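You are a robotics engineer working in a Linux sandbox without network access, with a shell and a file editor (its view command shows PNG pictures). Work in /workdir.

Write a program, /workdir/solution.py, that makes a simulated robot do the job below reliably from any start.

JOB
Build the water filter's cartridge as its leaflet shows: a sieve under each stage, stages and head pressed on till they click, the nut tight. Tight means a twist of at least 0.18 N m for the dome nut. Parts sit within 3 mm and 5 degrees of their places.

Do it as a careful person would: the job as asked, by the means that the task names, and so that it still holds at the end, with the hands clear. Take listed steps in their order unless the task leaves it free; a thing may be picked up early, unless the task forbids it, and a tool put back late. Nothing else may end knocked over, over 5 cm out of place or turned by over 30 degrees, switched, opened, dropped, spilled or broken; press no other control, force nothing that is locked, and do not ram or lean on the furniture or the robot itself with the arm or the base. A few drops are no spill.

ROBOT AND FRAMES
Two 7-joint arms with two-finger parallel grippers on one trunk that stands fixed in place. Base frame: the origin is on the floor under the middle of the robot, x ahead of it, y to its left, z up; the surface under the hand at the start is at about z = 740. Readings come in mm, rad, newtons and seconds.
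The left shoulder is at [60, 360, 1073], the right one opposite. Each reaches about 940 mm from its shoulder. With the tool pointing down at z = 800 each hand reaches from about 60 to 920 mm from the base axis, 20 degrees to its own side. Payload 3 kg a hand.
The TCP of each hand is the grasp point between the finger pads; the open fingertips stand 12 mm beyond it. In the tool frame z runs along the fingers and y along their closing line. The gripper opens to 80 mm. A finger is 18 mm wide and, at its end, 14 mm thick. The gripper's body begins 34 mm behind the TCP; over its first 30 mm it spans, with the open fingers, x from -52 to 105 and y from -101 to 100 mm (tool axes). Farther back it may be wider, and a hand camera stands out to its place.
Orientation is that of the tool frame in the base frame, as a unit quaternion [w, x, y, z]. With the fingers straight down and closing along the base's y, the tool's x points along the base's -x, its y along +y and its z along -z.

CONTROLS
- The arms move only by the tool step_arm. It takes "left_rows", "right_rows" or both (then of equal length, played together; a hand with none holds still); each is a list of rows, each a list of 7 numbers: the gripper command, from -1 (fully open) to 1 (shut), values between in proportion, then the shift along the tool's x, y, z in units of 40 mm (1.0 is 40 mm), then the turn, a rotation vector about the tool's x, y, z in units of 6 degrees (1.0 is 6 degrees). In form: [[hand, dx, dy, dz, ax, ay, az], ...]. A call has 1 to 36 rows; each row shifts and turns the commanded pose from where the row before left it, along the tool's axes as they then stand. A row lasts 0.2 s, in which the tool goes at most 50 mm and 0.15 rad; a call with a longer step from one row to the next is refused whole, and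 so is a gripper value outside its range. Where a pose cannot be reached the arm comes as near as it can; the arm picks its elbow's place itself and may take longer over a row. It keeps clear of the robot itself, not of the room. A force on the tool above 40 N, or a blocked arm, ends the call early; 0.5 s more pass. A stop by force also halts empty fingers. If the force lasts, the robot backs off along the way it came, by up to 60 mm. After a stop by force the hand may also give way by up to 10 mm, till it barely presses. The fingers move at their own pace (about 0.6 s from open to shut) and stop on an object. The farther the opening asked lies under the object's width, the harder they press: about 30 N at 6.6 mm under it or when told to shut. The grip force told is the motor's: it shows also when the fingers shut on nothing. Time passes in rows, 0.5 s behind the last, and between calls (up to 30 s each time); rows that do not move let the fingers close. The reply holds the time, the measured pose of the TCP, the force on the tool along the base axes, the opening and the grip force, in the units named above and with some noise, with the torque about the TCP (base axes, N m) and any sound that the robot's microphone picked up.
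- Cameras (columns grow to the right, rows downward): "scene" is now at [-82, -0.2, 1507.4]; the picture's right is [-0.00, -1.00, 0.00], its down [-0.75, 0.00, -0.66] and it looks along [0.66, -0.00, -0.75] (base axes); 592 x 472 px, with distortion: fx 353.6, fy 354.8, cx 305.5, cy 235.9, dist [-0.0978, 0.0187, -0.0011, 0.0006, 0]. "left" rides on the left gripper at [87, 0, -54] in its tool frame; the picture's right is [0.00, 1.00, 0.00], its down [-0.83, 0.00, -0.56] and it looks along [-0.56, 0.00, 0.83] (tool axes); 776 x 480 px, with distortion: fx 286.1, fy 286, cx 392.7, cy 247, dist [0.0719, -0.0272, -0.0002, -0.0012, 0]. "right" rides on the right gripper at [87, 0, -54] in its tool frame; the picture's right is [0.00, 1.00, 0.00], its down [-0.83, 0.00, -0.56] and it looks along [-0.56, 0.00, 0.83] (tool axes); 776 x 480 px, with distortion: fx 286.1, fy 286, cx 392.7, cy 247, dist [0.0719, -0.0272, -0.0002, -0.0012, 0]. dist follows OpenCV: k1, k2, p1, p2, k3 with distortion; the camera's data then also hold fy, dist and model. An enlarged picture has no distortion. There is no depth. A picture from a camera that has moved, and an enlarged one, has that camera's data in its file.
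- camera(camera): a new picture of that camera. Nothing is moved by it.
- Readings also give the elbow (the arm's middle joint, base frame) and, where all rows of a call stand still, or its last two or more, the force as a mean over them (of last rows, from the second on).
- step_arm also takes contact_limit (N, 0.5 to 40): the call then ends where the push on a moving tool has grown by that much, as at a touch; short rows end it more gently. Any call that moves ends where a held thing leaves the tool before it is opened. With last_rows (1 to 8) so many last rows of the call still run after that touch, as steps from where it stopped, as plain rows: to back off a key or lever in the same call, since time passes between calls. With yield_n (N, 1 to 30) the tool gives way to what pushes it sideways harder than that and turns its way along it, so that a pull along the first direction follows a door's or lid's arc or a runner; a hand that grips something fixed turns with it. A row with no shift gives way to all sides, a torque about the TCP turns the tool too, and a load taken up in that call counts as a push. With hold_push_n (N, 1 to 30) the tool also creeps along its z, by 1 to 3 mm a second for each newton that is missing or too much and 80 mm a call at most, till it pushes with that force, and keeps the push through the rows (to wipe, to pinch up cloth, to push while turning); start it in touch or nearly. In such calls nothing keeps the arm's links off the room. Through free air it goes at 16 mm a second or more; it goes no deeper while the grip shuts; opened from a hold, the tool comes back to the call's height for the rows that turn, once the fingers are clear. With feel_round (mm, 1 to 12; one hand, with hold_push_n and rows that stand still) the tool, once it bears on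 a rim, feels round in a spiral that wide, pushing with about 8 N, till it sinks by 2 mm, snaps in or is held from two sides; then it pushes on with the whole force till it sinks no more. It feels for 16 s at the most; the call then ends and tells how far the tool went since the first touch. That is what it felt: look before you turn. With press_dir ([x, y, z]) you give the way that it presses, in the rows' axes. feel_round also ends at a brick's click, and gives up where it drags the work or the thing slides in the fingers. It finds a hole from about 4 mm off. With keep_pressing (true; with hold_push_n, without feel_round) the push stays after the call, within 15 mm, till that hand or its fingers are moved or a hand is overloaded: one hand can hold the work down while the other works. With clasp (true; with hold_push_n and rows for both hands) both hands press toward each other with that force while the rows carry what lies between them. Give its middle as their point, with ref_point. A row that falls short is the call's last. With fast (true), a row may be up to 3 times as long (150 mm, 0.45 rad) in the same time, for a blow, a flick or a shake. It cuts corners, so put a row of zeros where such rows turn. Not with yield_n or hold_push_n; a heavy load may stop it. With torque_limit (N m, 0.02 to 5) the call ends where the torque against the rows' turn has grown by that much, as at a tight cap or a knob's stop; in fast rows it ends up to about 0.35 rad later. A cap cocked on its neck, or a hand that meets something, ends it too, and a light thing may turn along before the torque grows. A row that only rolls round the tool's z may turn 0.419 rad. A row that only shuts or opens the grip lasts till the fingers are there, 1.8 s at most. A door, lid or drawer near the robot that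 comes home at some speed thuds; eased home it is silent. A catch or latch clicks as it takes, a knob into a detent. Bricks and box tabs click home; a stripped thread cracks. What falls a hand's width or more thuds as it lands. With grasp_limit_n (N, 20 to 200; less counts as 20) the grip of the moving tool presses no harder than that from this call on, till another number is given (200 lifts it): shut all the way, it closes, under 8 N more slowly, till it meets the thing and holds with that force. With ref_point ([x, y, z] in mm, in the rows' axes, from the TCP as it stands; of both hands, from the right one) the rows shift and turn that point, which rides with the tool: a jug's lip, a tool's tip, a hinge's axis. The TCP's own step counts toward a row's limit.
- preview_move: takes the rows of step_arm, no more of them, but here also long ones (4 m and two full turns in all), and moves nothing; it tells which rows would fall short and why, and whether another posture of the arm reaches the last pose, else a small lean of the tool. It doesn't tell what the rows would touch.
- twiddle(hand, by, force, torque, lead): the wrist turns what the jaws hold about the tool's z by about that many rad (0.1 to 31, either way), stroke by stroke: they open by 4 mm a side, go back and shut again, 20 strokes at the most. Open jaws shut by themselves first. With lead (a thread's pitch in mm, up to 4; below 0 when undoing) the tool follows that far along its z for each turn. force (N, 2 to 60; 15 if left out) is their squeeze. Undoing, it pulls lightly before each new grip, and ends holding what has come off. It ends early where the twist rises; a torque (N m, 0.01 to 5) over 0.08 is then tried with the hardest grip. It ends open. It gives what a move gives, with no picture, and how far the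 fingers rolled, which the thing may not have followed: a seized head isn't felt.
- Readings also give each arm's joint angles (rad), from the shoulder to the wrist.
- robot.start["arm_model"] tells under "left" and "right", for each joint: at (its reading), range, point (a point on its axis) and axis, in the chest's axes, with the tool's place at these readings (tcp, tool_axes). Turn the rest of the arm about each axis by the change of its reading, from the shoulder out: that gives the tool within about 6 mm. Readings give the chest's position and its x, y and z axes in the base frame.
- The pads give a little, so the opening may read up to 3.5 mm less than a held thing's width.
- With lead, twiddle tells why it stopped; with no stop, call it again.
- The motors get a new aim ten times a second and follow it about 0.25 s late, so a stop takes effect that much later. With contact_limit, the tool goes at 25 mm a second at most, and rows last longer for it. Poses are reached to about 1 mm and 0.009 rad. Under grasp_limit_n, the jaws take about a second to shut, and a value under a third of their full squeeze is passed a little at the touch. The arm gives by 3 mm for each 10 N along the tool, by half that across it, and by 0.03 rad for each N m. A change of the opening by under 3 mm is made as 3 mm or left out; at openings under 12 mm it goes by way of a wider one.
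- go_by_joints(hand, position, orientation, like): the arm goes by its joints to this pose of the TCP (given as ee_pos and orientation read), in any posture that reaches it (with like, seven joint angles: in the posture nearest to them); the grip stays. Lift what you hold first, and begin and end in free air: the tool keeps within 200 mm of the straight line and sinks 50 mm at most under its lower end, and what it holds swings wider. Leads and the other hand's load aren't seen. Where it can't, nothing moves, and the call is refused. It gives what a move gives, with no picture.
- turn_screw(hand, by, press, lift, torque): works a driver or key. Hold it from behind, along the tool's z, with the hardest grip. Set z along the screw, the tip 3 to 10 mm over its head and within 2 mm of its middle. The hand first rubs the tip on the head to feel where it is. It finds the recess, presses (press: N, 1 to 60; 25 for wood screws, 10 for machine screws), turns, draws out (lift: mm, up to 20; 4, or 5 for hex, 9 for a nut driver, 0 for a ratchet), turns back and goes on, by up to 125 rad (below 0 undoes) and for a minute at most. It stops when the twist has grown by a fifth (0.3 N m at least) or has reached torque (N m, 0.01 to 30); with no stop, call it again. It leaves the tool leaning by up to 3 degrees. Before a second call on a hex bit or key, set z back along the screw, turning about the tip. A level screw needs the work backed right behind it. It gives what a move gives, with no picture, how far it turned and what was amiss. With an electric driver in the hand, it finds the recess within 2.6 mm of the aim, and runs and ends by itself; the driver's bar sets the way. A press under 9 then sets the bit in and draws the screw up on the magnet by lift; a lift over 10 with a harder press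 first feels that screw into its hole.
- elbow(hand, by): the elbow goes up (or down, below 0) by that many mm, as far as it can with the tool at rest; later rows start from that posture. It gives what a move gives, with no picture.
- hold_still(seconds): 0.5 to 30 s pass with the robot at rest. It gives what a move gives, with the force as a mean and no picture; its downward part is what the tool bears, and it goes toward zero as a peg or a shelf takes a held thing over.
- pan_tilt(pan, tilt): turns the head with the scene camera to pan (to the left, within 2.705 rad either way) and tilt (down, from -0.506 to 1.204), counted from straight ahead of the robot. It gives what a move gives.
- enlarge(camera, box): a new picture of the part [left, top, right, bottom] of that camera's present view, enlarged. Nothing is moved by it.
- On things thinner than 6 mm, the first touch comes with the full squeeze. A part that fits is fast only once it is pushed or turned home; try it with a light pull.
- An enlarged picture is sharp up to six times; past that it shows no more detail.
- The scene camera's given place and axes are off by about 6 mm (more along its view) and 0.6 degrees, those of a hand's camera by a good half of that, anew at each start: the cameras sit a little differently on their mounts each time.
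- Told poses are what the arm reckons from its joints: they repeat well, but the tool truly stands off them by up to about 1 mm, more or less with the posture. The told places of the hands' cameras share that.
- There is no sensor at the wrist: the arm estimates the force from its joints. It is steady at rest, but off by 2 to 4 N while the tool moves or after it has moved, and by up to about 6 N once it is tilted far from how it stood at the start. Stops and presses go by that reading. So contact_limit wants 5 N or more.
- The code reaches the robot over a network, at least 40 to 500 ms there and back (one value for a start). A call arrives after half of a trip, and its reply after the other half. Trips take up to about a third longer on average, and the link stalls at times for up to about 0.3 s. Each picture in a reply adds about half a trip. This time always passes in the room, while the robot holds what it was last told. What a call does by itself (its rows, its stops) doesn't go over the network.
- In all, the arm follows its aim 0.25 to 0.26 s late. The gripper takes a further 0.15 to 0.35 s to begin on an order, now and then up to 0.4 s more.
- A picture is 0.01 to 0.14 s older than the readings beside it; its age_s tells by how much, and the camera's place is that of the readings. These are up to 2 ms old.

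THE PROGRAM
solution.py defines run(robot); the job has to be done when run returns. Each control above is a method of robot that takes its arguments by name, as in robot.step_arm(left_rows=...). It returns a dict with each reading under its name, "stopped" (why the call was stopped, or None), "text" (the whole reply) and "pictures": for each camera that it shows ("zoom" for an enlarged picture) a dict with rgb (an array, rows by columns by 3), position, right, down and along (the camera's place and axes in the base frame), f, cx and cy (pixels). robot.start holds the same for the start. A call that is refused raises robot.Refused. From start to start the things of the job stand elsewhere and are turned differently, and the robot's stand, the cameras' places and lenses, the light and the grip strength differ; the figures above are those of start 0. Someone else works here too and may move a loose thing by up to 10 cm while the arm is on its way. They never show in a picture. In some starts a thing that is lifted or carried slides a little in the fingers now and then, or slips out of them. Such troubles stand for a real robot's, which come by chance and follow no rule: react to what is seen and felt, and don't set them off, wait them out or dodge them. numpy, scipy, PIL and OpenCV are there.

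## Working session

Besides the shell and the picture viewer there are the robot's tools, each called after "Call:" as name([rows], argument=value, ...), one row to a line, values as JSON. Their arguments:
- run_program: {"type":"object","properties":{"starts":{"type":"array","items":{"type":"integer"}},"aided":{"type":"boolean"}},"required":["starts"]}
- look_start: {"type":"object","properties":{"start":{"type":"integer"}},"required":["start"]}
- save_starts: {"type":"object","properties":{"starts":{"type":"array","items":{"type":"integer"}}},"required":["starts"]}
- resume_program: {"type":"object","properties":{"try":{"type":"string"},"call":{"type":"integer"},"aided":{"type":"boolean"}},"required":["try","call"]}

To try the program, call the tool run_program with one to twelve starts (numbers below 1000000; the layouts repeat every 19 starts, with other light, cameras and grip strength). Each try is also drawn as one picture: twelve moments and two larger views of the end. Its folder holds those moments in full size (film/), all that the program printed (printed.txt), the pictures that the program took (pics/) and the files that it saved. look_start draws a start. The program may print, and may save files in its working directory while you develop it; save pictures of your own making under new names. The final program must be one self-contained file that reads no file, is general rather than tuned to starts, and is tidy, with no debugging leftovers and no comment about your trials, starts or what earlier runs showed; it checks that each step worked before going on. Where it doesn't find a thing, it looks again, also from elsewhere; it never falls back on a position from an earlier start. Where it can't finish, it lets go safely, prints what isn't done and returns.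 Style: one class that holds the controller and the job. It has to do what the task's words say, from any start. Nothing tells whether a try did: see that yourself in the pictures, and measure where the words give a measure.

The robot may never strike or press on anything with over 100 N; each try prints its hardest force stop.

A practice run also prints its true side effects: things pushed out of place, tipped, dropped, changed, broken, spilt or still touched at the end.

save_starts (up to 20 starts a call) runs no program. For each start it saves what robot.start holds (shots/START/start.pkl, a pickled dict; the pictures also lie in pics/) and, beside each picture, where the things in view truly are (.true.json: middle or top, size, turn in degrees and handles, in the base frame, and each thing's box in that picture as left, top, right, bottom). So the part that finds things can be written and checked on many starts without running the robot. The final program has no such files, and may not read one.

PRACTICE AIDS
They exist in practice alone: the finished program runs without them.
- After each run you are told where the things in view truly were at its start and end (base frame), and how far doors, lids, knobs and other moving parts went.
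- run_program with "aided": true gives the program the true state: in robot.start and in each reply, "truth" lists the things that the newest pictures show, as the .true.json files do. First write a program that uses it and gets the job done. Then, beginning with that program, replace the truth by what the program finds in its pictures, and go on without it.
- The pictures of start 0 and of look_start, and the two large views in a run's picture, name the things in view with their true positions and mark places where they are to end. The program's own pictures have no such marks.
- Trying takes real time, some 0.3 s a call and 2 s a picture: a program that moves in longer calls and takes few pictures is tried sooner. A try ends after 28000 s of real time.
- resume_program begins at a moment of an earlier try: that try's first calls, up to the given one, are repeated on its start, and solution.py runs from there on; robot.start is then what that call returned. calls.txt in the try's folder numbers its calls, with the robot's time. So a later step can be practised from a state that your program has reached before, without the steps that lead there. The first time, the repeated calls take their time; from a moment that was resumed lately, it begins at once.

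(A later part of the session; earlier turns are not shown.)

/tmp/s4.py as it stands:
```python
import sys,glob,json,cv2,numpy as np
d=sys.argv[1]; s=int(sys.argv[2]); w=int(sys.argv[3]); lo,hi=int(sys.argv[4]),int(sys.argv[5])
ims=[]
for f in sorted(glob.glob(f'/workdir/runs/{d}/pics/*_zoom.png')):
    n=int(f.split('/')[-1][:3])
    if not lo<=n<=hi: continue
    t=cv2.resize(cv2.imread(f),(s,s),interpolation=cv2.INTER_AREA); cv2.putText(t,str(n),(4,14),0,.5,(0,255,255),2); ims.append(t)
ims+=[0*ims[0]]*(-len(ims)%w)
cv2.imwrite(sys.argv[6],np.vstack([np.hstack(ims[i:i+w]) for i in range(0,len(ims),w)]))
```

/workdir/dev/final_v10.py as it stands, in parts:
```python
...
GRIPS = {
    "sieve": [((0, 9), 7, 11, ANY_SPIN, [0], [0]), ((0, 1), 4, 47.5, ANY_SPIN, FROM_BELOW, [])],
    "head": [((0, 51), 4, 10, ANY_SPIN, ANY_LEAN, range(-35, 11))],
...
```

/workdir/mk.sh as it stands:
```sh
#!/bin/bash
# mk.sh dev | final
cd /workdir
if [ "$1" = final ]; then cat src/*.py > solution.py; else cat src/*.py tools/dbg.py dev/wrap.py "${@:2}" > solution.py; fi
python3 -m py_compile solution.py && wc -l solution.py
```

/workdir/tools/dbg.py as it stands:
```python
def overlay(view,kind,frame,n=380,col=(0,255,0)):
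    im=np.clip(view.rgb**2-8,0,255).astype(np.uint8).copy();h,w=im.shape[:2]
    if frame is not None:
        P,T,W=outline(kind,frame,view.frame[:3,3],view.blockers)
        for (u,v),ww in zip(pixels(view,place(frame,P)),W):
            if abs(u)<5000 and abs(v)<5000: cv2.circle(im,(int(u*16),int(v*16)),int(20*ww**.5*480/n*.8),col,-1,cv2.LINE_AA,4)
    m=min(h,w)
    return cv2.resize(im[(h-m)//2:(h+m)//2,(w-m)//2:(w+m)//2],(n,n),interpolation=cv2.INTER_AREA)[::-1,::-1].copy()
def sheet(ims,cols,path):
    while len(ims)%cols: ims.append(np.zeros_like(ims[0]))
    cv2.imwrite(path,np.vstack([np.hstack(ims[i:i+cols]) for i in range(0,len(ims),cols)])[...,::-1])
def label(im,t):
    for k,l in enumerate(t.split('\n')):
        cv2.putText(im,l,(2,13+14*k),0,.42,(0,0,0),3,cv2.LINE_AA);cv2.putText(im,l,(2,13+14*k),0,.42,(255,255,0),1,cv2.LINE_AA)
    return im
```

Call:
run_program(starts=[51007,51008,51009,51010,51011,51012,51013,51014,51015,51016,51017,51018])

```text
start 51007: the program ran to its end; ended at 983 s after 514 calls; force stops 0; side effects: none; picture: runs/045_start51007/film.png
truly, at the start (base frame, mm): sieve disc middle [657.0, 61.0, 758.0], turned -88.0 degrees; sieve disc middle [671.0, 132.0, 758.0], turned -10.0 degrees; sieve disc middle [495.0, 138.0, 747.0], turned -140.0 degrees; sieve disc middle [570.0, 160.0, 758.0], turned 172.0 degrees; rubber seal middle [588.0, -203.0, 762.0], turned -88.0 degrees; ceramic dome middle [785.0, 2.0, 774.0], turned 168.0 degrees; clay bead stage middle [514.0, -283.0, 769.0], turned 106.0 degrees; sand stage middle [804.0, -100.0, 775.0], turned 92.0 degrees; zeolite stage middle [665.0, -384.0, 775.0], turned 78.0 degrees; carbon stage middle [691.0, 263.0, 775.0], turned -47.0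 degrees; cartridge head middle [673.0, -189.0, 793.0], turned -88.0 degrees; dome nut middle [782.0, -417.0, 753.0], turned 95.0 degrees; mineral stone cage middle [667.0, -64.0, 784.0], turned -88.0 degrees; filter parts board middle [667.0, -64.0, 750.0], turned -88.0 degrees
truly, at the end (base frame, mm): sieve disc middle [673.0, -64.0, 808.0], turned -138.0 degrees; sieve disc middle [672.0, -64.0, 844.0], turned -1.0 degrees; sieve disc middle [672.0, -64.0, 914.0], turned -162.0 degrees; sieve disc middle [673.0, -64.0, 879.0], turned 152.0 degrees; rubber seal middle [672.0, -63.0, 974.0], turned -91.0 degrees; ceramic dome middle [673.0, -64.0, 999.0], turned -162.0 degrees; clay bead stage middle [672.0, -64.0, 829.0], turned 85.0 degrees; sand stage middle [672.0, -64.0, 864.0], turned 88.0 degrees; zeolite stage middle [672.0, -64.0, 899.0], turned 102.0 degrees; carbon stage middle [672.0, -64.0, 934.0], turned -68.0 degrees; cartridge head middle [672.0, -64.0, 988.0], turned -113.0 degrees; dome nut middle [672.0, -64.0, 1032.0], turned -57.0 degrees
Setback: the sieve is not where it was.
The cartridge is built.

start 51008: the program ran to its end; ended at 875 s after 461 calls; force stops 0; side effects: none; picture: runs/045_start51008/film.png
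truly, at the start (base frame, mm): sieve disc middle [684.0, 38.0, 758.0], turned -96.0 degrees; sieve disc middle [528.0, 76.0, 747.0], turned 133.0 degrees; sieve disc middle [603.0, 76.0, 758.0], turned -96.0 degrees; sieve disc middle [679.0, 239.0, 758.0], turned -164.0 degrees; rubber seal middle [579.0, -213.0, 762.0], turned -96.0 degrees; ceramic dome middle [630.0, -317.0, 774.0], turned -79.0 degrees; clay bead stage middle [524.0, -300.0, 775.0], turned 177.0 degrees; sand stage middle [767.0, 30.0, 775.0], turned -16.0 degrees; zeolite stage middle [789.0, -221.0, 775.0], turned 117.0 degrees; carbon stage middle [774.0, 269.0, 769.0], turned 18.0 degrees; cartridge head middle [665.0, -211.0, 793.0], turned -96.0 degrees; dome nut middle [641.0, -401.0, 762.0], turned 97.0 degrees; mineral stone cage middle [677.0, -87.0, 784.0], turned -96.0 degrees; filter parts board middle [677.0, -87.0, 750.0], turned -96.0 degrees; filter cartridge leaflet middle [927.0, -338.0, 873.0], turned -96.0 degrees
truly, at the end (base frame, mm): sieve disc middle [682.0, -88.0, 879.0], turned -70.0 degrees; sieve disc middle [681.0, -88.0, 914.0], turned 82.0 degrees; sieve disc middle [682.0, -88.0, 808.0], turned -102.0 degrees; sieve disc middle [681.0, -87.0, 844.0], turned 174.0 degrees; rubber seal middle [682.0, -87.0, 974.0], turned -142.0 degrees; ceramic dome middle [681.0, -87.0, 999.0], turned -34.0 degrees; clay bead stage middle [681.0, -88.0, 829.0], turned -175.0 degrees; sand stage middle [681.0, -88.0, 864.0], turned -52.0 degrees; zeolite stage middle [681.0, -88.0, 899.0], turned 169.0 degrees; carbon stage middle [681.0, -88.0, 934.0], turned 76.0 degrees; cartridge head middle [681.0, -88.0, 988.0], turned -122.0 degrees; dome nut middle [681.0,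 -88.0, 1032.0], turned -67.0 degrees
The cartridge is built.

start 51009: the program ran to its end; ended at 1054 s after 515 calls; force stops 0; side effects: none; picture: runs/045_start51009/film.png
truly, at the start (base frame, mm): sieve disc middle [694.0, 134.0, 758.0], turned -96.0 degrees; sieve disc middle [697.0, 220.0, 758.0], turned -96.0 degrees; sieve disc middle [628.0, 167.0, 758.0], turned -16.0 degrees; sieve disc middle [571.0, 313.0, 757.0], turned 106.0 degrees; rubber seal middle [588.0, -116.0, 762.0], turned -96.0 degrees; ceramic dome middle [807.0, -126.0, 774.0], turned -92.0 degrees; clay bead stage middle [699.0, -357.0, 769.0], turned 60.0 degrees; sand stage middle [668.0, 401.0, 768.0], turned -177.0 degrees; zeolite stage middle [806.0, -2.0, 775.0], turned 170.0 degrees; carbon stage middle [779.0, 339.0, 775.0], turned -83.0 degrees; cartridge head middle [469.0, -116.0, 760.0], turned -175.0 degrees; dome nut middle [620.0, -276.0, 762.0], turned -75.0 degrees; mineral stone cage middle [686.0, 10.0, 784.0], turned -96.0 degrees; filter parts board middle [686.0, 10.0, 750.0], turned -96.0 degrees
truly, at the end (base frame, mm): sieve disc middle [691.0, 9.0, 808.0], turned -65.0 degrees; sieve disc middle [692.0, 10.0, 844.0], turned -156.0 degrees; sieve disc middle [691.0, 10.0, 879.0], turned -28.0 degrees; sieve disc middle [691.0, 10.0, 914.0], turned -66.0 degrees; rubber seal middle [692.0, 10.0, 974.0], turned -98.0 degrees; ceramic dome middle [691.0, 9.0, 999.0], turned -49.0 degrees; clay bead stage middle [691.0, 10.0, 829.0], turned 5.0 degrees; sand stage middle [691.0, 10.0, 864.0], turned 71.0 degrees; zeolite stage middle [691.0, 10.0, 899.0], turned -163.0 degrees; carbon stage middle [691.0, 10.0, 934.0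], turned -114.0 degrees; cartridge head middle [691.0, 10.0, 988.0], turned -70.0 degrees; dome nut middle [691.0, 10.0, 1032.0], turned 116.0 degrees
Setback: the sieve is not where it was.
The cartridge is built.

start 51010: the program ran to its end; ended at 1135 s after 509 calls; force stops 0; side effects: none; picture: runs/045_start51010/film.png
truly, at the start (base frame, mm): sieve disc middle [626.0, 135.0, 758.0], turned -91.0 degrees; sieve disc middle [623.0, 220.0, 758.0], turned -91.0 degrees; sieve disc middle [378.0, 72.0, 747.0], turned -20.0 degrees; sieve disc middle [502.0, 258.0, 758.0], turned -6.0 degrees; rubber seal middle [540.0, -124.0, 762.0], turned -91.0 degrees; ceramic dome middle [595.0, -304.0, 774.0], turned 126.0 degrees; clay bead stage middle [701.0, -305.0, 775.0], turned -151.0 degrees; sand stage middle [730.0, 135.0, 775.0], turned 113.0 degrees; zeolite stage middle [740.0, -193.0, 775.0], turned 34.0 degrees; carbon stage middle [717.0, 397.0, 769.0], turned -167.0 degrees; cartridge head middle [463.0, -133.0, 765.0], turned 40.0 degrees; dome nut middle [678.0, -113.0, 762.0], turned 158.0 degrees; mineral stone cage middle [628.0, 9.0, 784.0], turned -91.0 degrees; filter cartridge leaflet middle [897.0, -216.0, 873.0], turned -93.0 degrees; filter parts board middle [628.0, 9.0, 750.0], turned -91.0 degrees
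truly, at the end (base frame, mm): sieve disc middle [630.0, 9.0, 879.0], turned 3.0 degrees; sieve disc middle [631.0, 11.0, 808.0], turned -108.0 degrees; sieve disc middle [630.0, 10.0, 844.0], turned -6.0 degrees; sieve disc middle [629.0, 10.0, 914.0], turned -23.0 degrees; rubber seal middle [631.0, 10.0, 974.0], turned -89.0 degrees; ceramic dome middle [630.0, 10.0, 999.0], turned 155.0 degrees; clay bead stage middle [630.0, 10.0, 829.0], turned -119.0 degrees; sand stage middle [630.0, 10.0, 864.0], turned 145.0 degrees; zeolite stage middle [630.0, 10.0, 899.0], turned 52.0 degrees; carbon stage middle [630.0, 10.0, 934.0], turned 94.0 degrees; cartridge head middle [630.0, 10.0, 988.0], turned -75.0 degrees; dome nut middle [630.0, 10.0, 1032.0], turned -69.0 degrees
Setback: the sand stage is not where it was.
Setback: the sieve left the hand.
The cartridge is built.

start 51011: the program ran to its end; ended at 943 s after 504 calls; force stops 0; side effects: none; picture: runs/045_start51011/film.png
truly, at the start (base frame, mm): sieve disc middle [491.0, 137.0, 747.0], turned 171.0 degrees; sieve disc middle [646.0, 190.0, 758.0], turned -83.0 degrees; sieve disc middle [574.0, 126.0, 758.0], turned -83.0 degrees; sieve disc middle [658.0, 368.0, 747.0], turned 73.0 degrees; rubber seal middle [614.0, -162.0, 762.0], turned -83.0 degrees; ceramic dome middle [704.0, -349.0, 774.0], turned -8.0 degrees; clay bead stage middle [833.0, -374.0, 763.0], turned 179.0 degrees; sand stage middle [781.0, 122.0, 775.0], turned 60.0 degrees; zeolite stage middle [630.0, -256.0, 775.0], turned 117.0 degrees; carbon stage middle [778.0, 256.0, 775.0], turned -73.0 degrees; cartridge head middle [697.0, -141.0, 793.0], turned -83.0 degrees; dome nut middle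 [773.0, -303.0, 762.0], turned -108.0 degrees; mineral stone cage middle [682.0, -17.0, 784.0], turned -83.0 degrees; filter parts board middle [682.0, -17.0, 750.0], turned -83.0 degrees; syrup stand leaflet middle [926.0, 239.0, 873.0], turned -83.0 degrees; filter cartridge leaflet middle [971.0, -239.0, 873.0], turned -85.0 degrees
truly, at the end (base frame, mm): sieve disc middle [688.0, -18.0, 879.0], turned 169.0 degrees; sieve disc middle [688.0, -17.0, 844.0], turned -104.0 degrees; sieve disc middle [688.0, -18.0, 808.0], turned -84.0 degrees; sieve disc middle [688.0, -18.0, 914.0], turned 42.0 degrees; rubber seal middle [688.0, -17.0, 974.0], turned -73.0 degrees; ceramic dome middle [689.0, -17.0, 999.0], turned 17.0 degrees; clay bead stage middle [688.0, -18.0, 829.0], turned -152.0 degrees; sand stage middle [688.0, -18.0, 864.0], turned 44.0 degrees; zeolite stage middle [688.0, -18.0, 899.0], turned 130.0 degrees; carbon stage middle [688.0, -18.0, 934.0], turned -91.0 degrees; cartridge head middle [688.0, -18.0, 988.0], turned -103.0 degrees; dome nut middle [688.0, -18.0, 1032.0], turned 57.0 degrees
Setback: the nut left the hand.
The cartridge is built.

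start 51012: the program ran to its end; ended at 812 s after 478 calls; force stops 0; side effects: none; picture: runs/045_start51012/film.png
truly, at the start (base frame, mm): sieve disc middle [403.0, 92.0, 747.0], turned -78.0 degrees; sieve disc middle [605.0, 112.0, 758.0], turned -68.0 degrees; sieve disc middle [501.0, 101.0, 758.0], turned 3.0 degrees; sieve disc middle [562.0, 235.0, 758.0], turned -138.0 degrees; rubber seal middle [524.0, -193.0, 762.0], turned -91.0 degrees; ceramic dome middle [434.0, -317.0, 762.0], turned -135.0 degrees; clay bead stage middle [671.0, -394.0, 775.0], turned -177.0 degrees; sand stage middle [717.0, 163.0, 775.0], turned 30.0 degrees; zeolite stage middle [705.0, -283.0, 775.0], turned -117.0 degrees; carbon stage middle [705.0, 297.0, 770.0], turned 103.0 degrees; cartridge head middle [609.0, -184.0, 793.0], turned -91.0 degrees; dome nut middle [681.0, -160.0, 762.0], turned -137.0 degrees; mineral stone cage middle [611.0, -59.0, 784.0], turned -91.0 degrees; syrup stand leaflet middle [889.0, 161.0, 873.0], turned -91.0 degrees; filter parts board middle [611.0, -59.0, 750.0], turned -91.0 degrees; filter cartridge leaflet middle [888.0, -296.0, 873.0], turned -91.0 degrees
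truly, at the end (base frame, mm): sieve disc middle [615.0, -60.0, 808.0], turned -74.0 degrees; sieve disc middle [616.0, -60.0, 844.0], turned -3.0 degrees; sieve disc middle [615.0, -60.0, 914.0], turned -160.0 degrees; rubber seal middle [616.0, -60.0, 974.0], turned -84.0 degrees; ceramic dome middle [615.0, -59.0, 999.0], turned -107.0 degrees; clay bead stage middle [615.0, -60.0, 829.0], turned -147.0 degrees; sand stage middle [615.0, -60.0, 864.0], turned 9.0 degrees; zeolite stage middle [615.0, -60.0, 899.0], turned -88.0 degrees; carbon stage middle [615.0, -60.0, 934.0], turned 156.0 degrees; cartridge head middle [615.0, -60.0, 988.0], turned -106.0 degrees; dome nut middle [615.0, -60.0, 1032.0], turned 116.0 degrees
The cartridge is built.

start 51013: the program ran to its end; ended at 1304 s after 600 calls; force stops 1, the hardest at 40 N; side effects: none; picture: runs/045_start51013/film.png
truly, at the start (base frame, mm): sieve disc middle [690.0, 77.0, 758.0], turned -86.0 degrees; sieve disc middle [679.0, 161.0, 758.0], turned -86.0 degrees; sieve disc middle [603.0, 101.0, 758.0], turned -86.0 degrees; sieve disc middle [527.0, 174.0, 753.0], turned -133.0 degrees; rubber seal middle [630.0, -188.0, 762.0], turned -86.0 degrees; ceramic dome middle [721.0, -329.0, 774.0], turned 88.0 degrees; clay bead stage middle [821.0, -372.0, 775.0], turned 89.0 degrees; sand stage middle [636.0, 305.0, 770.0], turned -106.0 degrees; zeolite stage middle [843.0, -266.0, 775.0], turned 68.0 degrees; carbon stage middle [788.0, 128.0, 775.0], turned 118.0 degrees; cartridge head middle [480.0, 93.0, 760.0], turned -178.0 degrees; dome nut middle [887.0, -192.0, 749.0], turned -94.0 degrees; mineral stone cage middle [704.0, -47.0, 784.0], turned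 -86.0 degrees; filter parts board middle [704.0, -47.0, 750.0], turned -86.0 degrees
truly, at the end (base frame, mm): sieve disc middle [712.0, -45.0, 808.0], turned -120.0 degrees; sieve disc middle [712.0, -46.0, 879.0], turned -94.0 degrees; sieve disc middle [712.0, -46.0, 844.0], turned -99.0 degrees; sieve disc middle [712.0, -46.0, 914.0], turned -130.0 degrees; rubber seal middle [712.0, -45.0, 974.0], turned -79.0 degrees; ceramic dome middle [712.0, -45.0, 999.0], turned 107.0 degrees; clay bead stage middle [711.0, -46.0, 829.0], turned 101.0 degrees; sand stage middle [711.0, -46.0, 864.0], turned -103.0 degrees; zeolite stage middle [711.0, -46.0, 899.0], turned 92.0 degrees; carbon stage middle [711.0, -46.0, 934.0], turned 100.0 degrees; cartridge head middle [711.0, -46.0, 988.0], turned -18.0 degrees; dome nut middle [711.0, -46.0, 1032.0], turned -50.0 degrees
Setback: there is no clear way for the left arm.
Setback: the sand stage left the hand.
Setback: the head left the hand.
The cartridge is built.

start 51014: the program ran to its end; ended at 943 s after 497 calls; force stops 0; side effects: none; picture: runs/045_start51014/film.png
truly, at the start (base frame, mm): sieve disc middle [693.0, 74.0, 758.0], turned -96.0 degrees; sieve disc middle [698.0, 159.0, 758.0], turned -96.0 degrees; sieve disc middle [612.0, 113.0, 758.0], turned -96.0 degrees; sieve disc middle [541.0, 219.0, 747.0], turned 120.0 degrees; rubber seal middle [586.0, -176.0, 762.0], turned -96.0 degrees; ceramic dome middle [580.0, -276.0, 774.0], turned -25.0 degrees; clay bead stage middle [764.0, -286.0, 775.0], turned -105.0 degrees; sand stage middle [789.0, 124.0, 775.0], turned -96.0 degrees; zeolite stage middle [760.0, -429.0, 768.0], turned 59.0 degrees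; carbon stage middle [832.0, 325.0, 769.0], turned -18.0 degrees; cartridge head middle [675.0, -205.0, 772.0], turned -14.0 degrees; dome nut middle [644.0, -405.0, 750.0], turned -21.0 degrees; mineral stone cage middle [685.0, -51.0, 784.0], turned -96.0 degrees; filter parts board middle [685.0, -51.0, 750.0], turned -96.0 degrees; filter cartridge leaflet middle [936.0, -337.0, 873.0], turned -97.0 degrees; syrup stand leaflet middle [981.0, 144.0, 873.0], turned -96.0 degrees
truly, at the end (base frame, mm): sieve disc middle [685.0, -51.0, 808.0], turned -24.0 degrees; sieve disc middle [685.0, -51.0, 879.0], turned -115.0 degrees; sieve disc middle [686.0, -51.0, 844.0], turned -99.0 degrees; sieve disc middle [686.0, -51.0, 914.0], turned 71.0 degrees; rubber seal middle [687.0, -51.0, 974.0], turned -118.0 degrees; ceramic dome middle [687.0, -51.0, 999.0], turned -15.0 degrees; clay bead stage middle [686.0, -51.0, 829.0], turned -78.0 degrees; sand stage middle [686.0, -51.0, 864.0], turned -115.0 degrees; zeolite stage middle [686.0, -51.0, 899.0], turned 85.0 degrees; carbon stage middle [686.0, -51.0, 934.0], turned 31.0 degrees; cartridge head middle [686.0, -51.0, 988.0], turned -76.0 degrees; dome nut middle [686.0, -51.0, 1032.0], turned 129.0 degrees
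The cartridge is built.

start 51015: the program ran to its end; ended at 1108 s after 495 calls; force stops 0; side effects: none; picture: runs/045_start51015/film.png
truly, at the start (base frame, mm): sieve disc middle [528.0, 190.0, 758.0], turned 51.0 degrees; sieve disc middle [621.0, 235.0, 758.0], turned -84.0 degrees; sieve disc middle [418.0, 145.0, 747.0], turned -149.0 degrees; sieve disc middle [505.0, 289.0, 758.0], turned 154.0 degrees; rubber seal middle [584.0, -116.0, 762.0], turned -84.0 degrees; ceramic dome middle [676.0, -250.0, 774.0], turned -112.0 degrees; clay bead stage middle [759.0, -339.0, 763.0], turned -152.0 degrees; sand stage middle [783.0, 19.0, 775.0], turned 25.0 degrees; zeolite stage middle [737.0, -131.0, 775.0], turned 155.0 degrees; carbon stage middle [642.0, 329.0, 775.0], turned -109.0 degrees; cartridge head middle [670.0, -146.0, 772.0], turned 9.0 degrees; dome nut middle [558.0, -257.0, 762.0], turned 100.0 degrees; mineral stone cage middle [654.0, 27.0, 784.0], turned -84.0 degrees; filter parts board middle [654.0, 27.0, 750.0], turned -84.0 degrees
truly, at the end (base frame, mm): sieve disc middle [655.0, 27.0, 808.0], turned 37.0 degrees; sieve disc middle [656.0, 28.0, 844.0], turned -54.0 degrees; sieve disc middle [655.0, 27.0, 879.0], turned -149.0 degrees; sieve disc middle [655.0, 27.0, 914.0], turned 139.0 degrees; rubber seal middle [656.0, 28.0, 974.0], turned -85.0 degrees; ceramic dome middle [655.0, 28.0, 999.0], turned -101.0 degrees; clay bead stage middle [656.0, 28.0, 829.0], turned -75.0 degrees; sand stage middle [656.0, 28.0, 864.0], turned -92.0 degrees; zeolite stage middle [656.0, 28.0, 899.0], turned 172.0 degrees; carbon stage middle [656.0, 28.0, 934.0], turned -139.0 degrees; cartridge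 head middle [656.0, 28.0, 988.0], turned 154.0 degrees; dome nut middle [656.0, 28.0, 1032.0], turned 126.0 degrees
Setback: the clay stage is not where it was.
The cartridge is built.

start 51016: the program ran to its end; ended at 1011 s after 536 calls; force stops 0; side effects: none; picture: runs/045_start51016/film.png
truly, at the start (base frame, mm): sieve disc middle [669.0, 40.0, 758.0], turned -95.0 degrees; sieve disc middle [671.0, 125.0, 758.0], turned -95.0 degrees; sieve disc middle [549.0, 99.0, 758.0], turned -109.0 degrees; sieve disc middle [617.0, 197.0, 758.0], turned -169.0 degrees; rubber seal middle [567.0, -212.0, 762.0], turned -95.0 degrees; ceramic dome middle [743.0, -238.0, 774.0], turned 90.0 degrees; clay bead stage middle [668.0, -459.0, 763.0], turned -131.0 degrees; sand stage middle [785.0, -110.0, 775.0], turned -171.0 degrees; zeolite stage middle [766.0, -348.0, 775.0], turned -173.0 degrees; carbon stage middle [743.0, 196.0, 775.0], turned -59.0 degrees; cartridge head middle [652.0, -210.0, 793.0], turned -95.0 degrees; dome nut middle [747.0, -454.0, 750.0], turned 163.0 degrees; mineral stone cage middle [663.0, -85.0, 784.0], turned -95.0 degrees; filter parts board middle [663.0, -85.0, 750.0], turned -95.0 degrees
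truly, at the end (base frame, mm): sieve disc middle [666.0, -84.0, 808.0], turned -73.0 degrees; sieve disc middle [666.0, -84.0, 844.0], turned -133.0 degrees; sieve disc middle [666.0, -84.0, 879.0], turned -121.0 degrees; sieve disc middle [666.0, -84.0, 914.0], turned 172.0 degrees; rubber seal middle [666.0, -84.0, 974.0], turned -90.0 degrees; ceramic dome middle [666.0, -85.0, 999.0], turned 53.0 degrees; clay bead stage middle [666.0, -84.0, 829.0], turned -91.0 degrees; sand stage middle [666.0, -84.0, 864.0], turned -176.0 degrees; zeolite stage middle [666.0, -84.0, 899.0], turned -149.0 degrees; carbon stage middle [666.0, -84.0, 934.0], turned -81.0 degrees; cartridge head middle [666.0, -84.0, 988.0], turned -115.0 degrees; dome nut middle [666.0, -84.0, 1032.0], turned -66.0 degrees
Setback: the sieve left the hand.
Setback: the seal left the hand.
The cartridge is built.

start 51017: the program ran to its end; ended at 1060 s after 532 calls; force stops 1, the hardest at 40 N; side effects: none; picture: runs/045_start51017/film.png
truly, at the start (base frame, mm): sieve disc middle [498.0, -37.0, 747.0], turned 116.0 degrees; sieve disc middle [680.0, -9.0, 758.0], turned 101.0 degrees; sieve disc middle [579.0, -25.0, 758.0], turned -87.0 degrees; sieve disc middle [638.0, 159.0, 758.0], turned 55.0 degrees; rubber seal middle [601.0, -315.0, 762.0], turned -87.0 degrees; ceramic dome middle [682.0, -444.0, 774.0], turned 112.0 degrees; clay bead stage middle [802.0, -231.0, 775.0], turned -155.0 degrees; sand stage middle [762.0, -40.0, 775.0], turned 15.0 degrees; zeolite stage middle [818.0, -405.0, 775.0], turned -178.0 degrees; carbon stage middle [765.0, 130.0, 775.0], turned -144.0 degrees; cartridge head middle [685.0, -300.0, 793.0],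 turned -87.0 degrees; dome nut middle [856.0, -528.0, 748.0], turned 37.0 degrees; syrup stand leaflet middle [938.0, 66.0, 873.0], turned -87.0 degrees
truly, at the end (base frame, mm): sieve disc middle [680.0, -174.0, 879.0], turned 88.0 degrees; sieve disc middle [680.0, -174.0, 808.0], turned -18.0 degrees; sieve disc middle [680.0, -174.0, 844.0], turned -46.0 degrees; sieve disc middle [680.0, -175.0, 914.0], turned 25.0 degrees; rubber seal middle [681.0, -174.0, 974.0], turned -98.0 degrees; ceramic dome middle [681.0, -174.0, 999.0], turned 140.0 degrees; clay bead stage middle [680.0, -174.0, 829.0], turned -154.0 degrees; sand stage middle [680.0, -174.0, 864.0], turned 0.0 degrees; zeolite stage middle [680.0, -174.0, 899.0], turned -164.0 degrees; carbon stage middle [680.0, -174.0, 934.0], turned -173.0 degrees; cartridge head middle [680.0, -174.0, 988.0], turned -121.0 degrees; dome nut middle [680.0, -174.0, 1032.0], turned -86.0 degrees
Setback: the fingers did not close on the sieve.
Setback: the sieve is not where it was.
The cartridge is built.

start 51018: the program ran to its end; ended at 1003 s after 493 calls; force stops 0; side effects: none; picture: runs/045_start51018/film.png
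truly, at the start (base frame, mm): sieve disc middle [640.0, 162.0, 758.0], turned -87.0 degrees; sieve disc middle [643.0, 238.0, 758.0], turned -176.0 degrees; sieve disc middle [500.0, 190.0, 757.0], turned -119.0 degrees; sieve disc middle [599.0, 335.0, 758.0], turned -33.0 degrees; rubber seal middle [572.0, -101.0, 762.0], turned -87.0 degrees; ceramic dome middle [646.0, -188.0, 774.0], turned -87.0 degrees; clay bead stage middle [728.0, -334.0, 763.0], turned 122.0 degrees; sand stage middle [776.0, -79.0, 775.0], turned -4.0 degrees; zeolite stage middle [632.0, -279.0, 775.0], turned -5.0 degrees; carbon stage middle [733.0, 155.0, 775.0], turned -91.0 degrees; cartridge head middle [482.0, -165.0, 760.0], turned 6.0 degrees; dome nut middle [744.0, -155.0, 762.0], turned -134.0 degrees; mineral stone cage middle [651.0, 38.0, 784.0], turned -87.0 degrees; filter parts board middle [651.0, 38.0, 750.0], turned -87.0 degrees; filter cartridge leaflet middle [934.0, -175.0, 873.0], turned -87.0 degrees; syrup stand leaflet middle [915.0, 275.0, 873.0], turned -87.0 degrees
truly, at the end (base frame, mm): sieve disc middle [654.0, 39.0, 808.0], turned -58.0 degrees; sieve disc middle [654.0, 38.0, 844.0], turned 170.0 degrees; sieve disc middle [654.0, 39.0, 879.0], turned 25.0 degrees; sieve disc middle [653.0, 39.0, 914.0], turned -62.0 degrees; rubber seal middle [653.0, 38.0, 974.0], turned -125.0 degrees; ceramic dome middle [653.0, 39.0, 999.0], turned -70.0 degrees; clay bead stage middle [653.0, 39.0, 829.0], turned 156.0 degrees; sand stage middle [653.0, 39.0, 864.0], turned 15.0 degrees; zeolite stage middle [653.0, 39.0, 899.0], turned -2.0 degrees; carbon stage middle [653.0, 39.0, 934.0], turned -120.0 degrees; cartridge head middle [653.0,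 39.0, 988.0], turned 63.0 degrees; dome nut middle [653.0, 39.0, 1032.0], turned -62.0 degrees
The cartridge is built.
```

```bash
cd /workdir && python3 /tmp/s4.py 045_start51017 110 12 50 340 /tmp/a.png; python3 /tmp/s4.py 045_start51012 110 12 185 250 /tmp/b.png; python3 - <<'E'
import cv2,numpy as np
cv2.imwrite('/tmp/a.png',np.vstack([cv2.imread('/tmp/a.png'),cv2.imread('/tmp/b.png')]))
L=[l.split() for l in open('/workdir/runs/045_start51017/calls.txt')]
t0=0;s=''
for l in L[45:300]:
    t=float(l[1]); s+=(f"{l[0]}E " if l[3]=='enlarge' else '') if l[3]!='step_arm' else f"{t-t0:.1f} "; t0=t
print(s)
E
```

```text
46E 47E 48E 49E 50E 51E 52E 7.1 1.9 56E 57E 58E 59E 4.7 62E 2.7 2.4 1.4 1.8 3.8 69E 70E 1.5 1.8 0.9 3.0 1.8 1.8 78E 3.4 82E 83E 3.9 86E 5.6 1.0 2.2 1.8 1.8 1.8 94E 95E 1.6 1.8 1.0 1.0 0.9 1.0 2.5 3.2 1.3 2.0 2.8 108E 109E 3.7 112E 2.8 1.0 2.3 1.4 1.3 2.0 3.3 121E 122E 3.8 125E 5.2 2.9 129E 130E 131E 132E 4.6 135E 136E 3.1 1.9 140E 141E 142E 4.5 2.0 3.6 147E 2.9 2.4 1.3 1.8 3.3 154E 155E 1.5 1.6 0.9 1.0 0.9 1.0 3.3 1.8 1.7 166E 3.1 170E 171E 4.4 174E 5.2 2.3 1.9 1.8 3.5 181E 182E 1.6 1.8 0.9 2.6 3.0 1.5 2.0 2.9 192E 193E 4.4 196E 3.5 2.4 1.6 1.7 4.1 203E 204E 1.4 1.8 0.9 3.0 2.0 1.8 212E 3.0 215E 216E 3.7 219E 5.7 2.3 2.0 1.8 2.9 226E 227E 1.7 1.7 2.7 3.1 1.5 1.8 3.0 236E 237E 4.4 240E 2.8 2.4 1.5 1.9 4.2 247E 248E 2.2 1.7 3.0 1.8 1.7 255E 3.2 258E 259E 7.0 262E 6.4 0.9 1.0 2.2 2.0 1.8 3.2 271E 272E 1.8 0.9 1.7 2.6 3.8 1.4 2.0 4.3 282E 283E 3.2 286E 4.7 1.0 2.1 1.3 1.9 3.9 294E 295E 7.9 1.8 0.9 1.0 1.8 
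```

View /tmp/a.png

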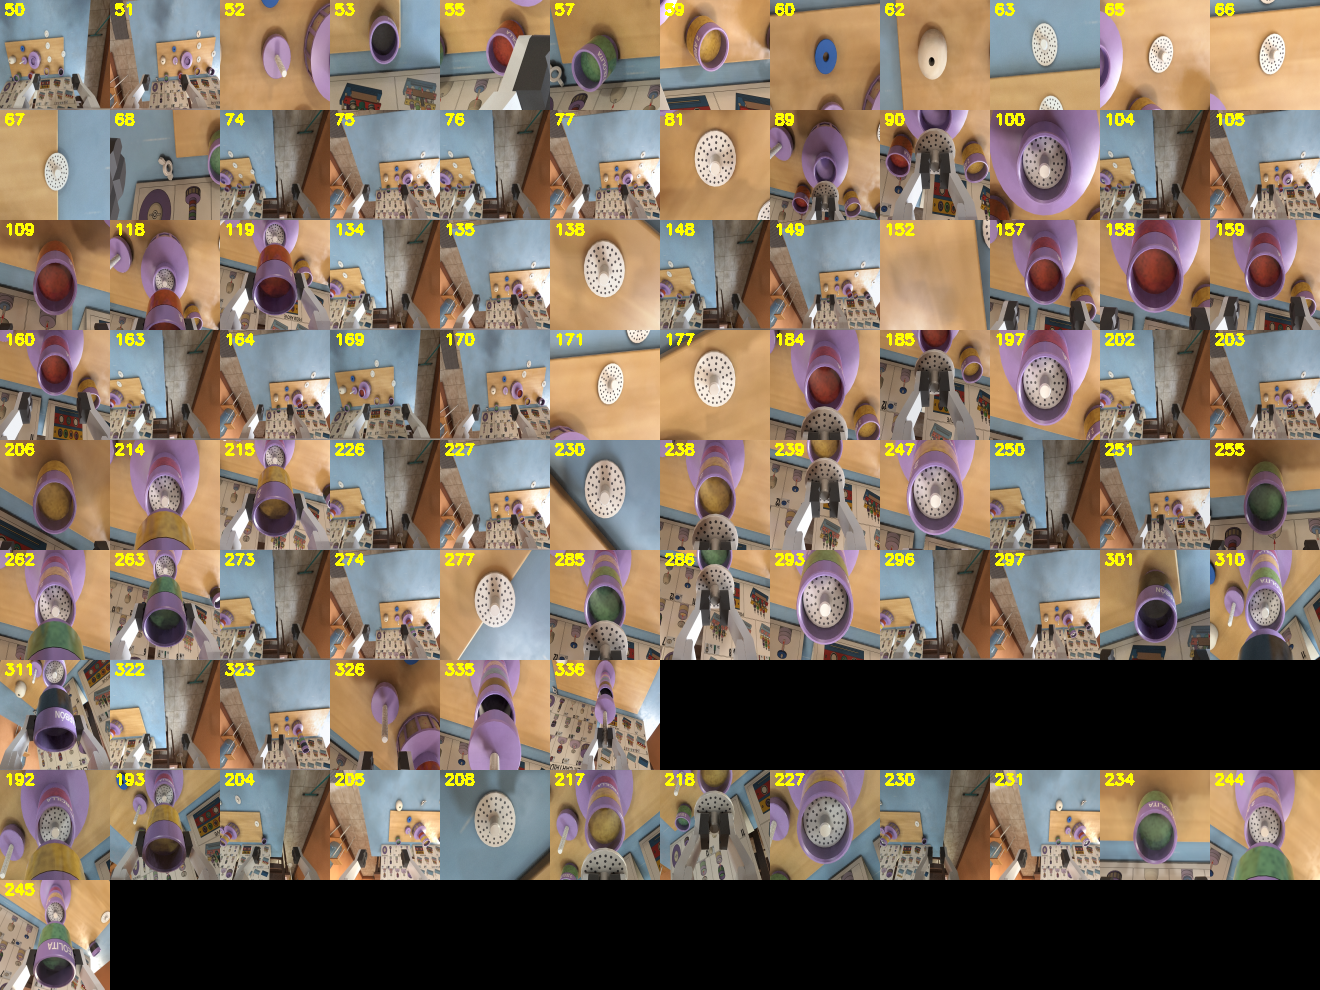

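```bash
cd /workdir && cat > /tmp/st.py <<'E'
import glob,re,numpy as np
R=[]
for f in sorted(glob.glob('/workdir/runs/0[34]*/log.txt')):
    L=open(f).read().split('\n')
    for i,l in enumerate(L):
        if "plan sieve" in l and "'w', 11.0" in l:
            for j in range(i+1,min(i+14,len(L)-2)):
                if 'plan ' in L[j] or '!!' in L[j]: break
                if "'contact_limit': 9" in L[j]:
                    def p(l):
                        a=re.findall(r'\[([-\d. ]+)\]',l); w=float(re.search(r' w ([\d.]+)',l).group(1))
                        return [float(x) for x in a[0].split()],[float(x) for x in a[1].split()],w
                    try: a,b=p(L[j]),p(L[j+1])
                    except Exception: break
                    R.append((f.split('/')[3],a[0][2],a[1][2],b[1][2],b[2],'touch' in L[j],L[j+1][-70:])); break
print(len(R))
z=np.array([r[1] for r in R]); h=np.where(z>761,z-752,z-740)
print(np.percentile(h,[0,2,10,25,50,75,90,98,100]))
for r,hh in sorted(zip(R,h),key=lambda x:x[1]):
    if hh<14.6 or r[5] or abs(r[3]-r[2])>2.5 or not 10<r[4]<12: print(round(hh,1),r)
E
python3 /tmp/st.py; grep -l "passed its limit" runs/*/log.txt | wc -l;  grep -H -B1 "passed its limit" runs/0[234]*/log.txt | cut -c1-200 | tail -30; sed -n 1208,1252p solution.py
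```

```text
131
[ 9.4  10.12 15.3  15.7  16.1  16.5  16.9  17.3  17.6 ]
9.4 ('030_start131', 761.4, 1.2, 0.0, 10.8, False, 'ep l 1  [523.7 175.  761.4] F [ 2.9 -1.4  0. ] Mz 0.12 0.1 w 10.8 29  ')
9.9 ('033_start226', 761.9, 0.6, 0.4, 10.7, False, 'l 1  [525.1 174.3 762. ] F [-1.1 -0.2  0.4] Mz -0.02 -0.07 w 10.7 32  ')
10.0 ('033_start188', 762.0, 0.3, -0.3, 10.4, False, 'ep l 1  [525.4 173.8 762. ] F [-0.1 -1.6 -0.3] Mz 0.1 0.05 w 10.4 35  ')
10.2 ('030_start169', 762.2, 2.5, 2.7, 10.6, False, 'p l 1  [524.  174.1 762.3] F [ 0.5 -1.7  2.7] Mz 0.05 0.03 w 10.6 30  ')
10.3 ('033_start207', 762.3, -0.1, 0.3, 10.5, False, ' l 1  [524.2 174.  762.5] F [ 1.1 -0.7  0.3] Mz 0.13 -0.19 w 10.5 36  ')
10.4 ('030_start150', 762.4, -1.3, -1.1, 10.4, False, ' l 1  [524.5 175.1 762.6] F [-2.   2.1 -1.1] Mz -0.13 0.03 w 10.4 40  ')
10.5 ('037_start245', 762.5, -0.1, 0.2, 10.7, False, 'p l 1  [524.3 173.4 761.6] F [-0.3  1.4  0.2] Mz 0.09 0.01 w 10.7 35  ')
10.8 ('037_start302', 762.8, 2.2, 2.6, 10.4, False, 'p l 1  [524.8 174.  762.9] F [-1.5  0.1  2.6] Mz 0.11 0.16 w 10.4 43  ')
12.2 ('033_start127', 764.2, 0.9, 1.0, 10.8, False, 'p l 1  [565.  312.8 764.3] F [-1.2 -0.6  1. ] Mz 0.15 0.13 w 10.8 43  ')
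12.4 ('037_start146', 764.4, 3.2, 2.3, 10.9, False, ' l 1  [566.2 312.2 764.4] F [ 0.3 -0.5  2.3] Mz 0.01 -0.14 w 10.9 34  ')
12.6 ('041_start4003', 764.6, 3.1, 3.1, 10.9, False, 'l 1  [566.4 313.7 764.6] F [-3.4 -0.5  3.1] Mz -0.14 -0.06 w 10.9 39  ')
15.1 ('037_start211', 755.1, 0.0, -0.1, 10.6, True, 'r 1  [497.9 -36.6 755.1] F [-0.7 -0.3 -0.1] Mz -0.08 -0.04 w 10.6 36  ')
15.5 ('033_start264', 767.5, 5.0, 1.5, 10.8, False, 'p l 1  [689.1  76.8 767.5] F [-1.5  0.5  1.5] Mz 0.14 0.13 w 10.8 37  ')
15.8 ('037_start283', 755.8, 4.2, 1.4, 10.7, True, 'p l 1  [504.2 228.7 755.9] F [ 0.7 -0.2  1.4] Mz 0.04 0.12 w 10.7 28  ')
16.7 ('033_start173', 756.7, 0.7, 0.6, 0.0, False, 'p r 1  [495.9 -37.1 756.7] F [ 0.1 -0.6  0.6] Mz -0.09 0.34 w 0.0 28  ')
5
runs/028_start1004/log.txt-[348s c156]     step l 8 {'contact_limit': 9} [403.7  92.5 755.3] F [0.9 1.8 2.4] Mz -0.02 -0.06 w 32.5 0  
runs/028_start1004/log.txt:[349s c157]     step l 1  [403.5  92.7 755.5] F [ 0.4  0.3 -0.8] Mz -0.04 -0.06 w 18.5 0  stopped in row 1 (left hand): the force on the tool passed its limit at 40 N (the r
--
runs/028_start112/log.txt-[651s c333]     step r 8 {'contact_limit': 9} [ 881.3 -192.   757.5] F [ 1.1  0.2 -0.9] Mz -0.09 0.07 w 49.6 0  
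runs/028_start112/log.txt:[652s c334]     step r 1  [ 881.4 -191.9  760.2] F [-0.1 -0.3 -1.8] Mz -0.09 0.07 w 27.0 3  stopped in row 1 (right hand): the force on the tool passed its limit at 40 N (the
--
runs/030_start150/log.txt-[680s c385]     step r 8 {'contact_limit': 9} [ 877.2 -194.6  755.6] F [ 0.9 -1.5  3. ] Mz 0.04 0.21 w 49.7 0  
runs/030_start150/log.txt:[682s c386]     step r 1  [ 876.3 -194.   755.5] F [-0.5 -1.1  2.2] Mz 0.04 0.23 w 0.0 30  stopped in row 1 (right hand): the force on the tool passed its limit at 43 N (the 
        self.drop_gone(self.overview(self.loose))
        if self.missing():
            self.survey(needed)

    def inspect(self, hand, part, slack=14):
        """Measures a loose part from close by till it shows twice in one place, or else forgets it."""
        model = shape(part.kind)
        for slack in (slack, 14, 14, 14, 14):
            middle = place(part.frame, model.middle)
            view = self.look(hand, middle, model.reach + slack, [part] + self.tower)
            found = recognise(view, part.kind, middle, self.support(part), slack, [part.frame])
            if found.mark < FAIR:
                break
            part.frame = levelled(view, found)
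            if gap_under(part.kind, part.frame, lambda points: TABLE) < -2:
                part.frame = grounded(view, part.kind, part.frame, lambda points: TABLE)
            if np.linalg.norm(place(part.frame, model.middle) - middle) < 4:
                return
        self.forget(part)
        raise RuntimeError(f"the {part.kind} is not where it was")

    def see_load(self, hand):
        """Measures how the part sits in the fingers, where it may have slid or swung."""
        part, tool = self.held[hand], self.tool(hand)
        model, expected = shape(part.kind), tool @ part.frame
        view = self.look(hand, place(expected, model.middle), model.reach + 12)
        axis = unit(part.frame[:3, 2] * (1, 0, 1))
        centred = pose(part.frame[:3, 3] * (1, 0, 1), np.stack([np.cross(Y, axis), Y, axis], 1))
        spins = (0, -12, 12, -24, 24) if part.kind == "nut" else (0,)
        guesses = [tool @ pose([x, 0, z], turn(Y, swung)) @ centred @ pose(rotation=turn(Z, spin))
                   for swung, z, x, spin in product((0, -14, 14, -30, 30, -48, 48), (0, 5, -5, 10), (0, -5, 5), spins)]

        def belief(frame):
            return np.exp(-.5 * (max(abs(local(tool, frame[:3, 3])[1]) - 1.5, 0) / 2) ** 2)

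        if part.kind == "seal":  # the rubber is squeezed along the picture's width
            view.frame = view.frame @ np.diag([.89, 1, 1, 1])
        found = confirm(view, part.kind, guesses, "X", belief)
        if found.mark < .35:
            raise RuntimeError(f"the {part.kind} does not show in the hand")
        frame = np.linalg.inv(tool) @ levelled(view, found, expected[:3, 2])
        slid, sight = (frame - part.frame)[:3, 3], unit((frame - self.cameras[hand].at)[:3, 3])
        if model.reach < 24 and abs(np.cross(slid, sight)[1]) < 2 and abs(slid @ sight) < 5:
            frame = pose(-(slid @ sight) * sight) @ frame  # a small, squeezed part's size tells its distance badly
        part.frame = frame
```

```bash
cd /workdir && cat > solution.py <<'E'
def run(robot):
    r = robot.start
    op = 1 - 33 / 40
    z = r["left_ee_pos"][2]
    for h in (17.6, 17.0, 16.4, 16.0, 15.6, 15.6, 15.2, 14.8, 14.4, 16.4):
        d = z - 752 - h; z = 752 + h
        n = int(abs(d) / 5) + 1
        r = robot.step_arm(left_rows=[[op, 0, 0, d / 40 / n, 0, 0, 0]] * n)
        a = (r["left_ee_pos"][2], r["left_ft_force"][2])
        r = robot.step_arm(left_rows=[[1, 0, 0, 0, 0, 0, 0]])
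        print(h, a, r["left_ee_pos"], r["left_ft_force"], r["left_grip_width"], (r["stopped"] or "")[30:80])
        if r["stopped"]: z = r["left_ee_pos"][2]
        r = robot.step_arm(left_rows=[[op, 0, 0, 0, 0, 0, 0]])
E
```

```text
(no output)
```

Call:
resume_program(try="040_start4019", call=233)

```text
start 4019: the program ran to its end; ended at 516 s after 30 calls; force stops 0; side effects: none; picture: runs/046_start4019/film.png
truly, at the start (base frame, mm): sieve disc middle [627.0, 139.0, 758.0], turned -90.0 degrees; sieve disc middle [623.0, 224.0, 758.0], turned -90.0 degrees; sieve disc middle [543.0, 169.0, 758.0], turned -90.0 degrees; sieve disc middle [748.0, 128.0, 758.0], turned 94.0 degrees; rubber seal middle [547.0, -121.0, 762.0], turned -90.0 degrees; ceramic dome middle [497.0, -219.0, 774.0], turned -161.0 degrees; clay bead stage middle [588.0, -224.0, 775.0], turned 62.0 degrees; sand stage middle [463.0, 293.0, 763.0], turned -86.0 degrees; zeolite stage middle [748.0, -62.0, 775.0], turned -48.0 degrees; carbon stage middle [595.0, 350.0, 775.0], turned 20.0 degrees; cartridge head middle [632.0, -111.0, 793.0], turned -90.0 degrees; dome nut middle [601.0, -366.0, 748.0], turned -10.0 degrees; mineral stone cage middle [632.0, 14.0, 784.0], turned -90.0 degrees; filter parts board middle [632.0, 14.0, 750.0], turned -90.0 degrees; filter cartridge leaflet middle [910.0, -233.0, 873.0], turned -89.0 degrees
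truly, at the end (base frame, mm): sieve disc middle [623.0, 224.0, 758.0], turned -90.0 degrees; sieve disc middle [543.0, 170.0, 758.0], turned -89.0 degrees; rubber seal middle [547.0, -121.0, 762.0], turned -90.0 degrees; ceramic dome middle [497.0, -219.0, 774.0], turned -161.0 degrees; clay bead stage middle [631.0, 14.0, 829.0], turned 148.0 degrees; sand stage middle [631.0, 14.0, 864.0], turned -103.0 degrees; zeolite stage middle [748.0, -62.0, 775.0], turned -48.0 degrees; carbon stage middle [595.0, 350.0, 775.0], turned 20.0 degrees; cartridge head middle [632.0, -111.0, 793.0], turned -90.0 degrees; dome nut middle [601.0, -366.0, 748.0], turned -10.0 degrees; mineral stone cage middle [631.0, 14.0, 784.0], turned -90.0 degrees; filter parts board middle [632.0, 14.0, 750.0], turned -90.0 degrees; syrup stand leaflet middle [906.0, 239.0, 873.0], turned -90.0 degrees
17.6 (769.3, 1.0) [543.9, 169.4, 769.3] [-0.9, -0.7, 1.0] 10.9 
17.0 (769.3, 1.0) [543.9, 169.4, 769.3] [-0.9, -0.7, 1.0] 10.9 
16.4 (768.1, 1.7) [544.1, 169.2, 768.2] [-0.5, -1.4, 1.5] 10.9 
16.0 (768.2, 1.5) [544.1, 169.2, 768.2] [-0.4, -1.3, 1.5] 10.9 
15.6 (767.4, 1.5) [544.0, 169.5, 767.5] [0.0, -1.2, 1.3] 10.9 
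15.6 (767.5, 1.1) [544.0, 169.5, 767.5] [0.1, -1.1, 1.0] 10.9 
15.2 (767.5, 1.3) [544.0, 169.5, 767.5] [0.1, -1.2, 1.1] 10.9 
14.8 (767.4, 3.4) [544.2, 169.3, 767.5] [0.4, -0.7, 2.3] 10.9 
14.4 (767.4, 2.6) [544.1, 169.3, 767.5] [0.3, 0.3, 3.6] 10.9 
16.4 (767.8, 0.8) [544.0, 169.5, 767.8] [1.1, 0.3, 0.6] 10.9
```

```bash
cd /workdir && grep -l '"sieve": \[((0, 9), 7, 11' src/*.py | xargs sed -i 's/"sieve": \[((0, 9), 7, 11/"sieve": [((0, 9), 7.7, 11/' && ./mk.sh final && diff solution.py dev/final_v10.py; cp solution.py dev/final_v11.py; cp -r src dev/src_v11; md5sum solution.py; python3 -c "print([(s,s%19) for s in range(62000,62024)])"
```

```text
1778 solution.py
766c766
<     "sieve": [((0, 9), 7.7, 11, ANY_SPIN, [0], [0]), ((0, 1), 4, 47.5, ANY_SPIN, FROM_BELOW, [])],
---
>     "sieve": [((0, 9), 7, 11, ANY_SPIN, [0], [0]), ((0, 1), 4, 47.5, ANY_SPIN, FROM_BELOW, [])],
23c4ecbd2999572865106cd0480aa155  solution.py
[(62000, 3), (62001, 4), (62002, 5), (62003, 6), (62004, 7), (62005, 8), (62006, 9), (62007, 10), (62008, 11), (62009, 12), (62010, 13), (62011, 14), (62012, 15), (62013, 16), (62014, 17), (62015, 18), (62016, 0), (62017, 1), (62018, 2), (62019, 3), (62020, 4), (62021, 5), (62022, 6), (62023, 7)]
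```

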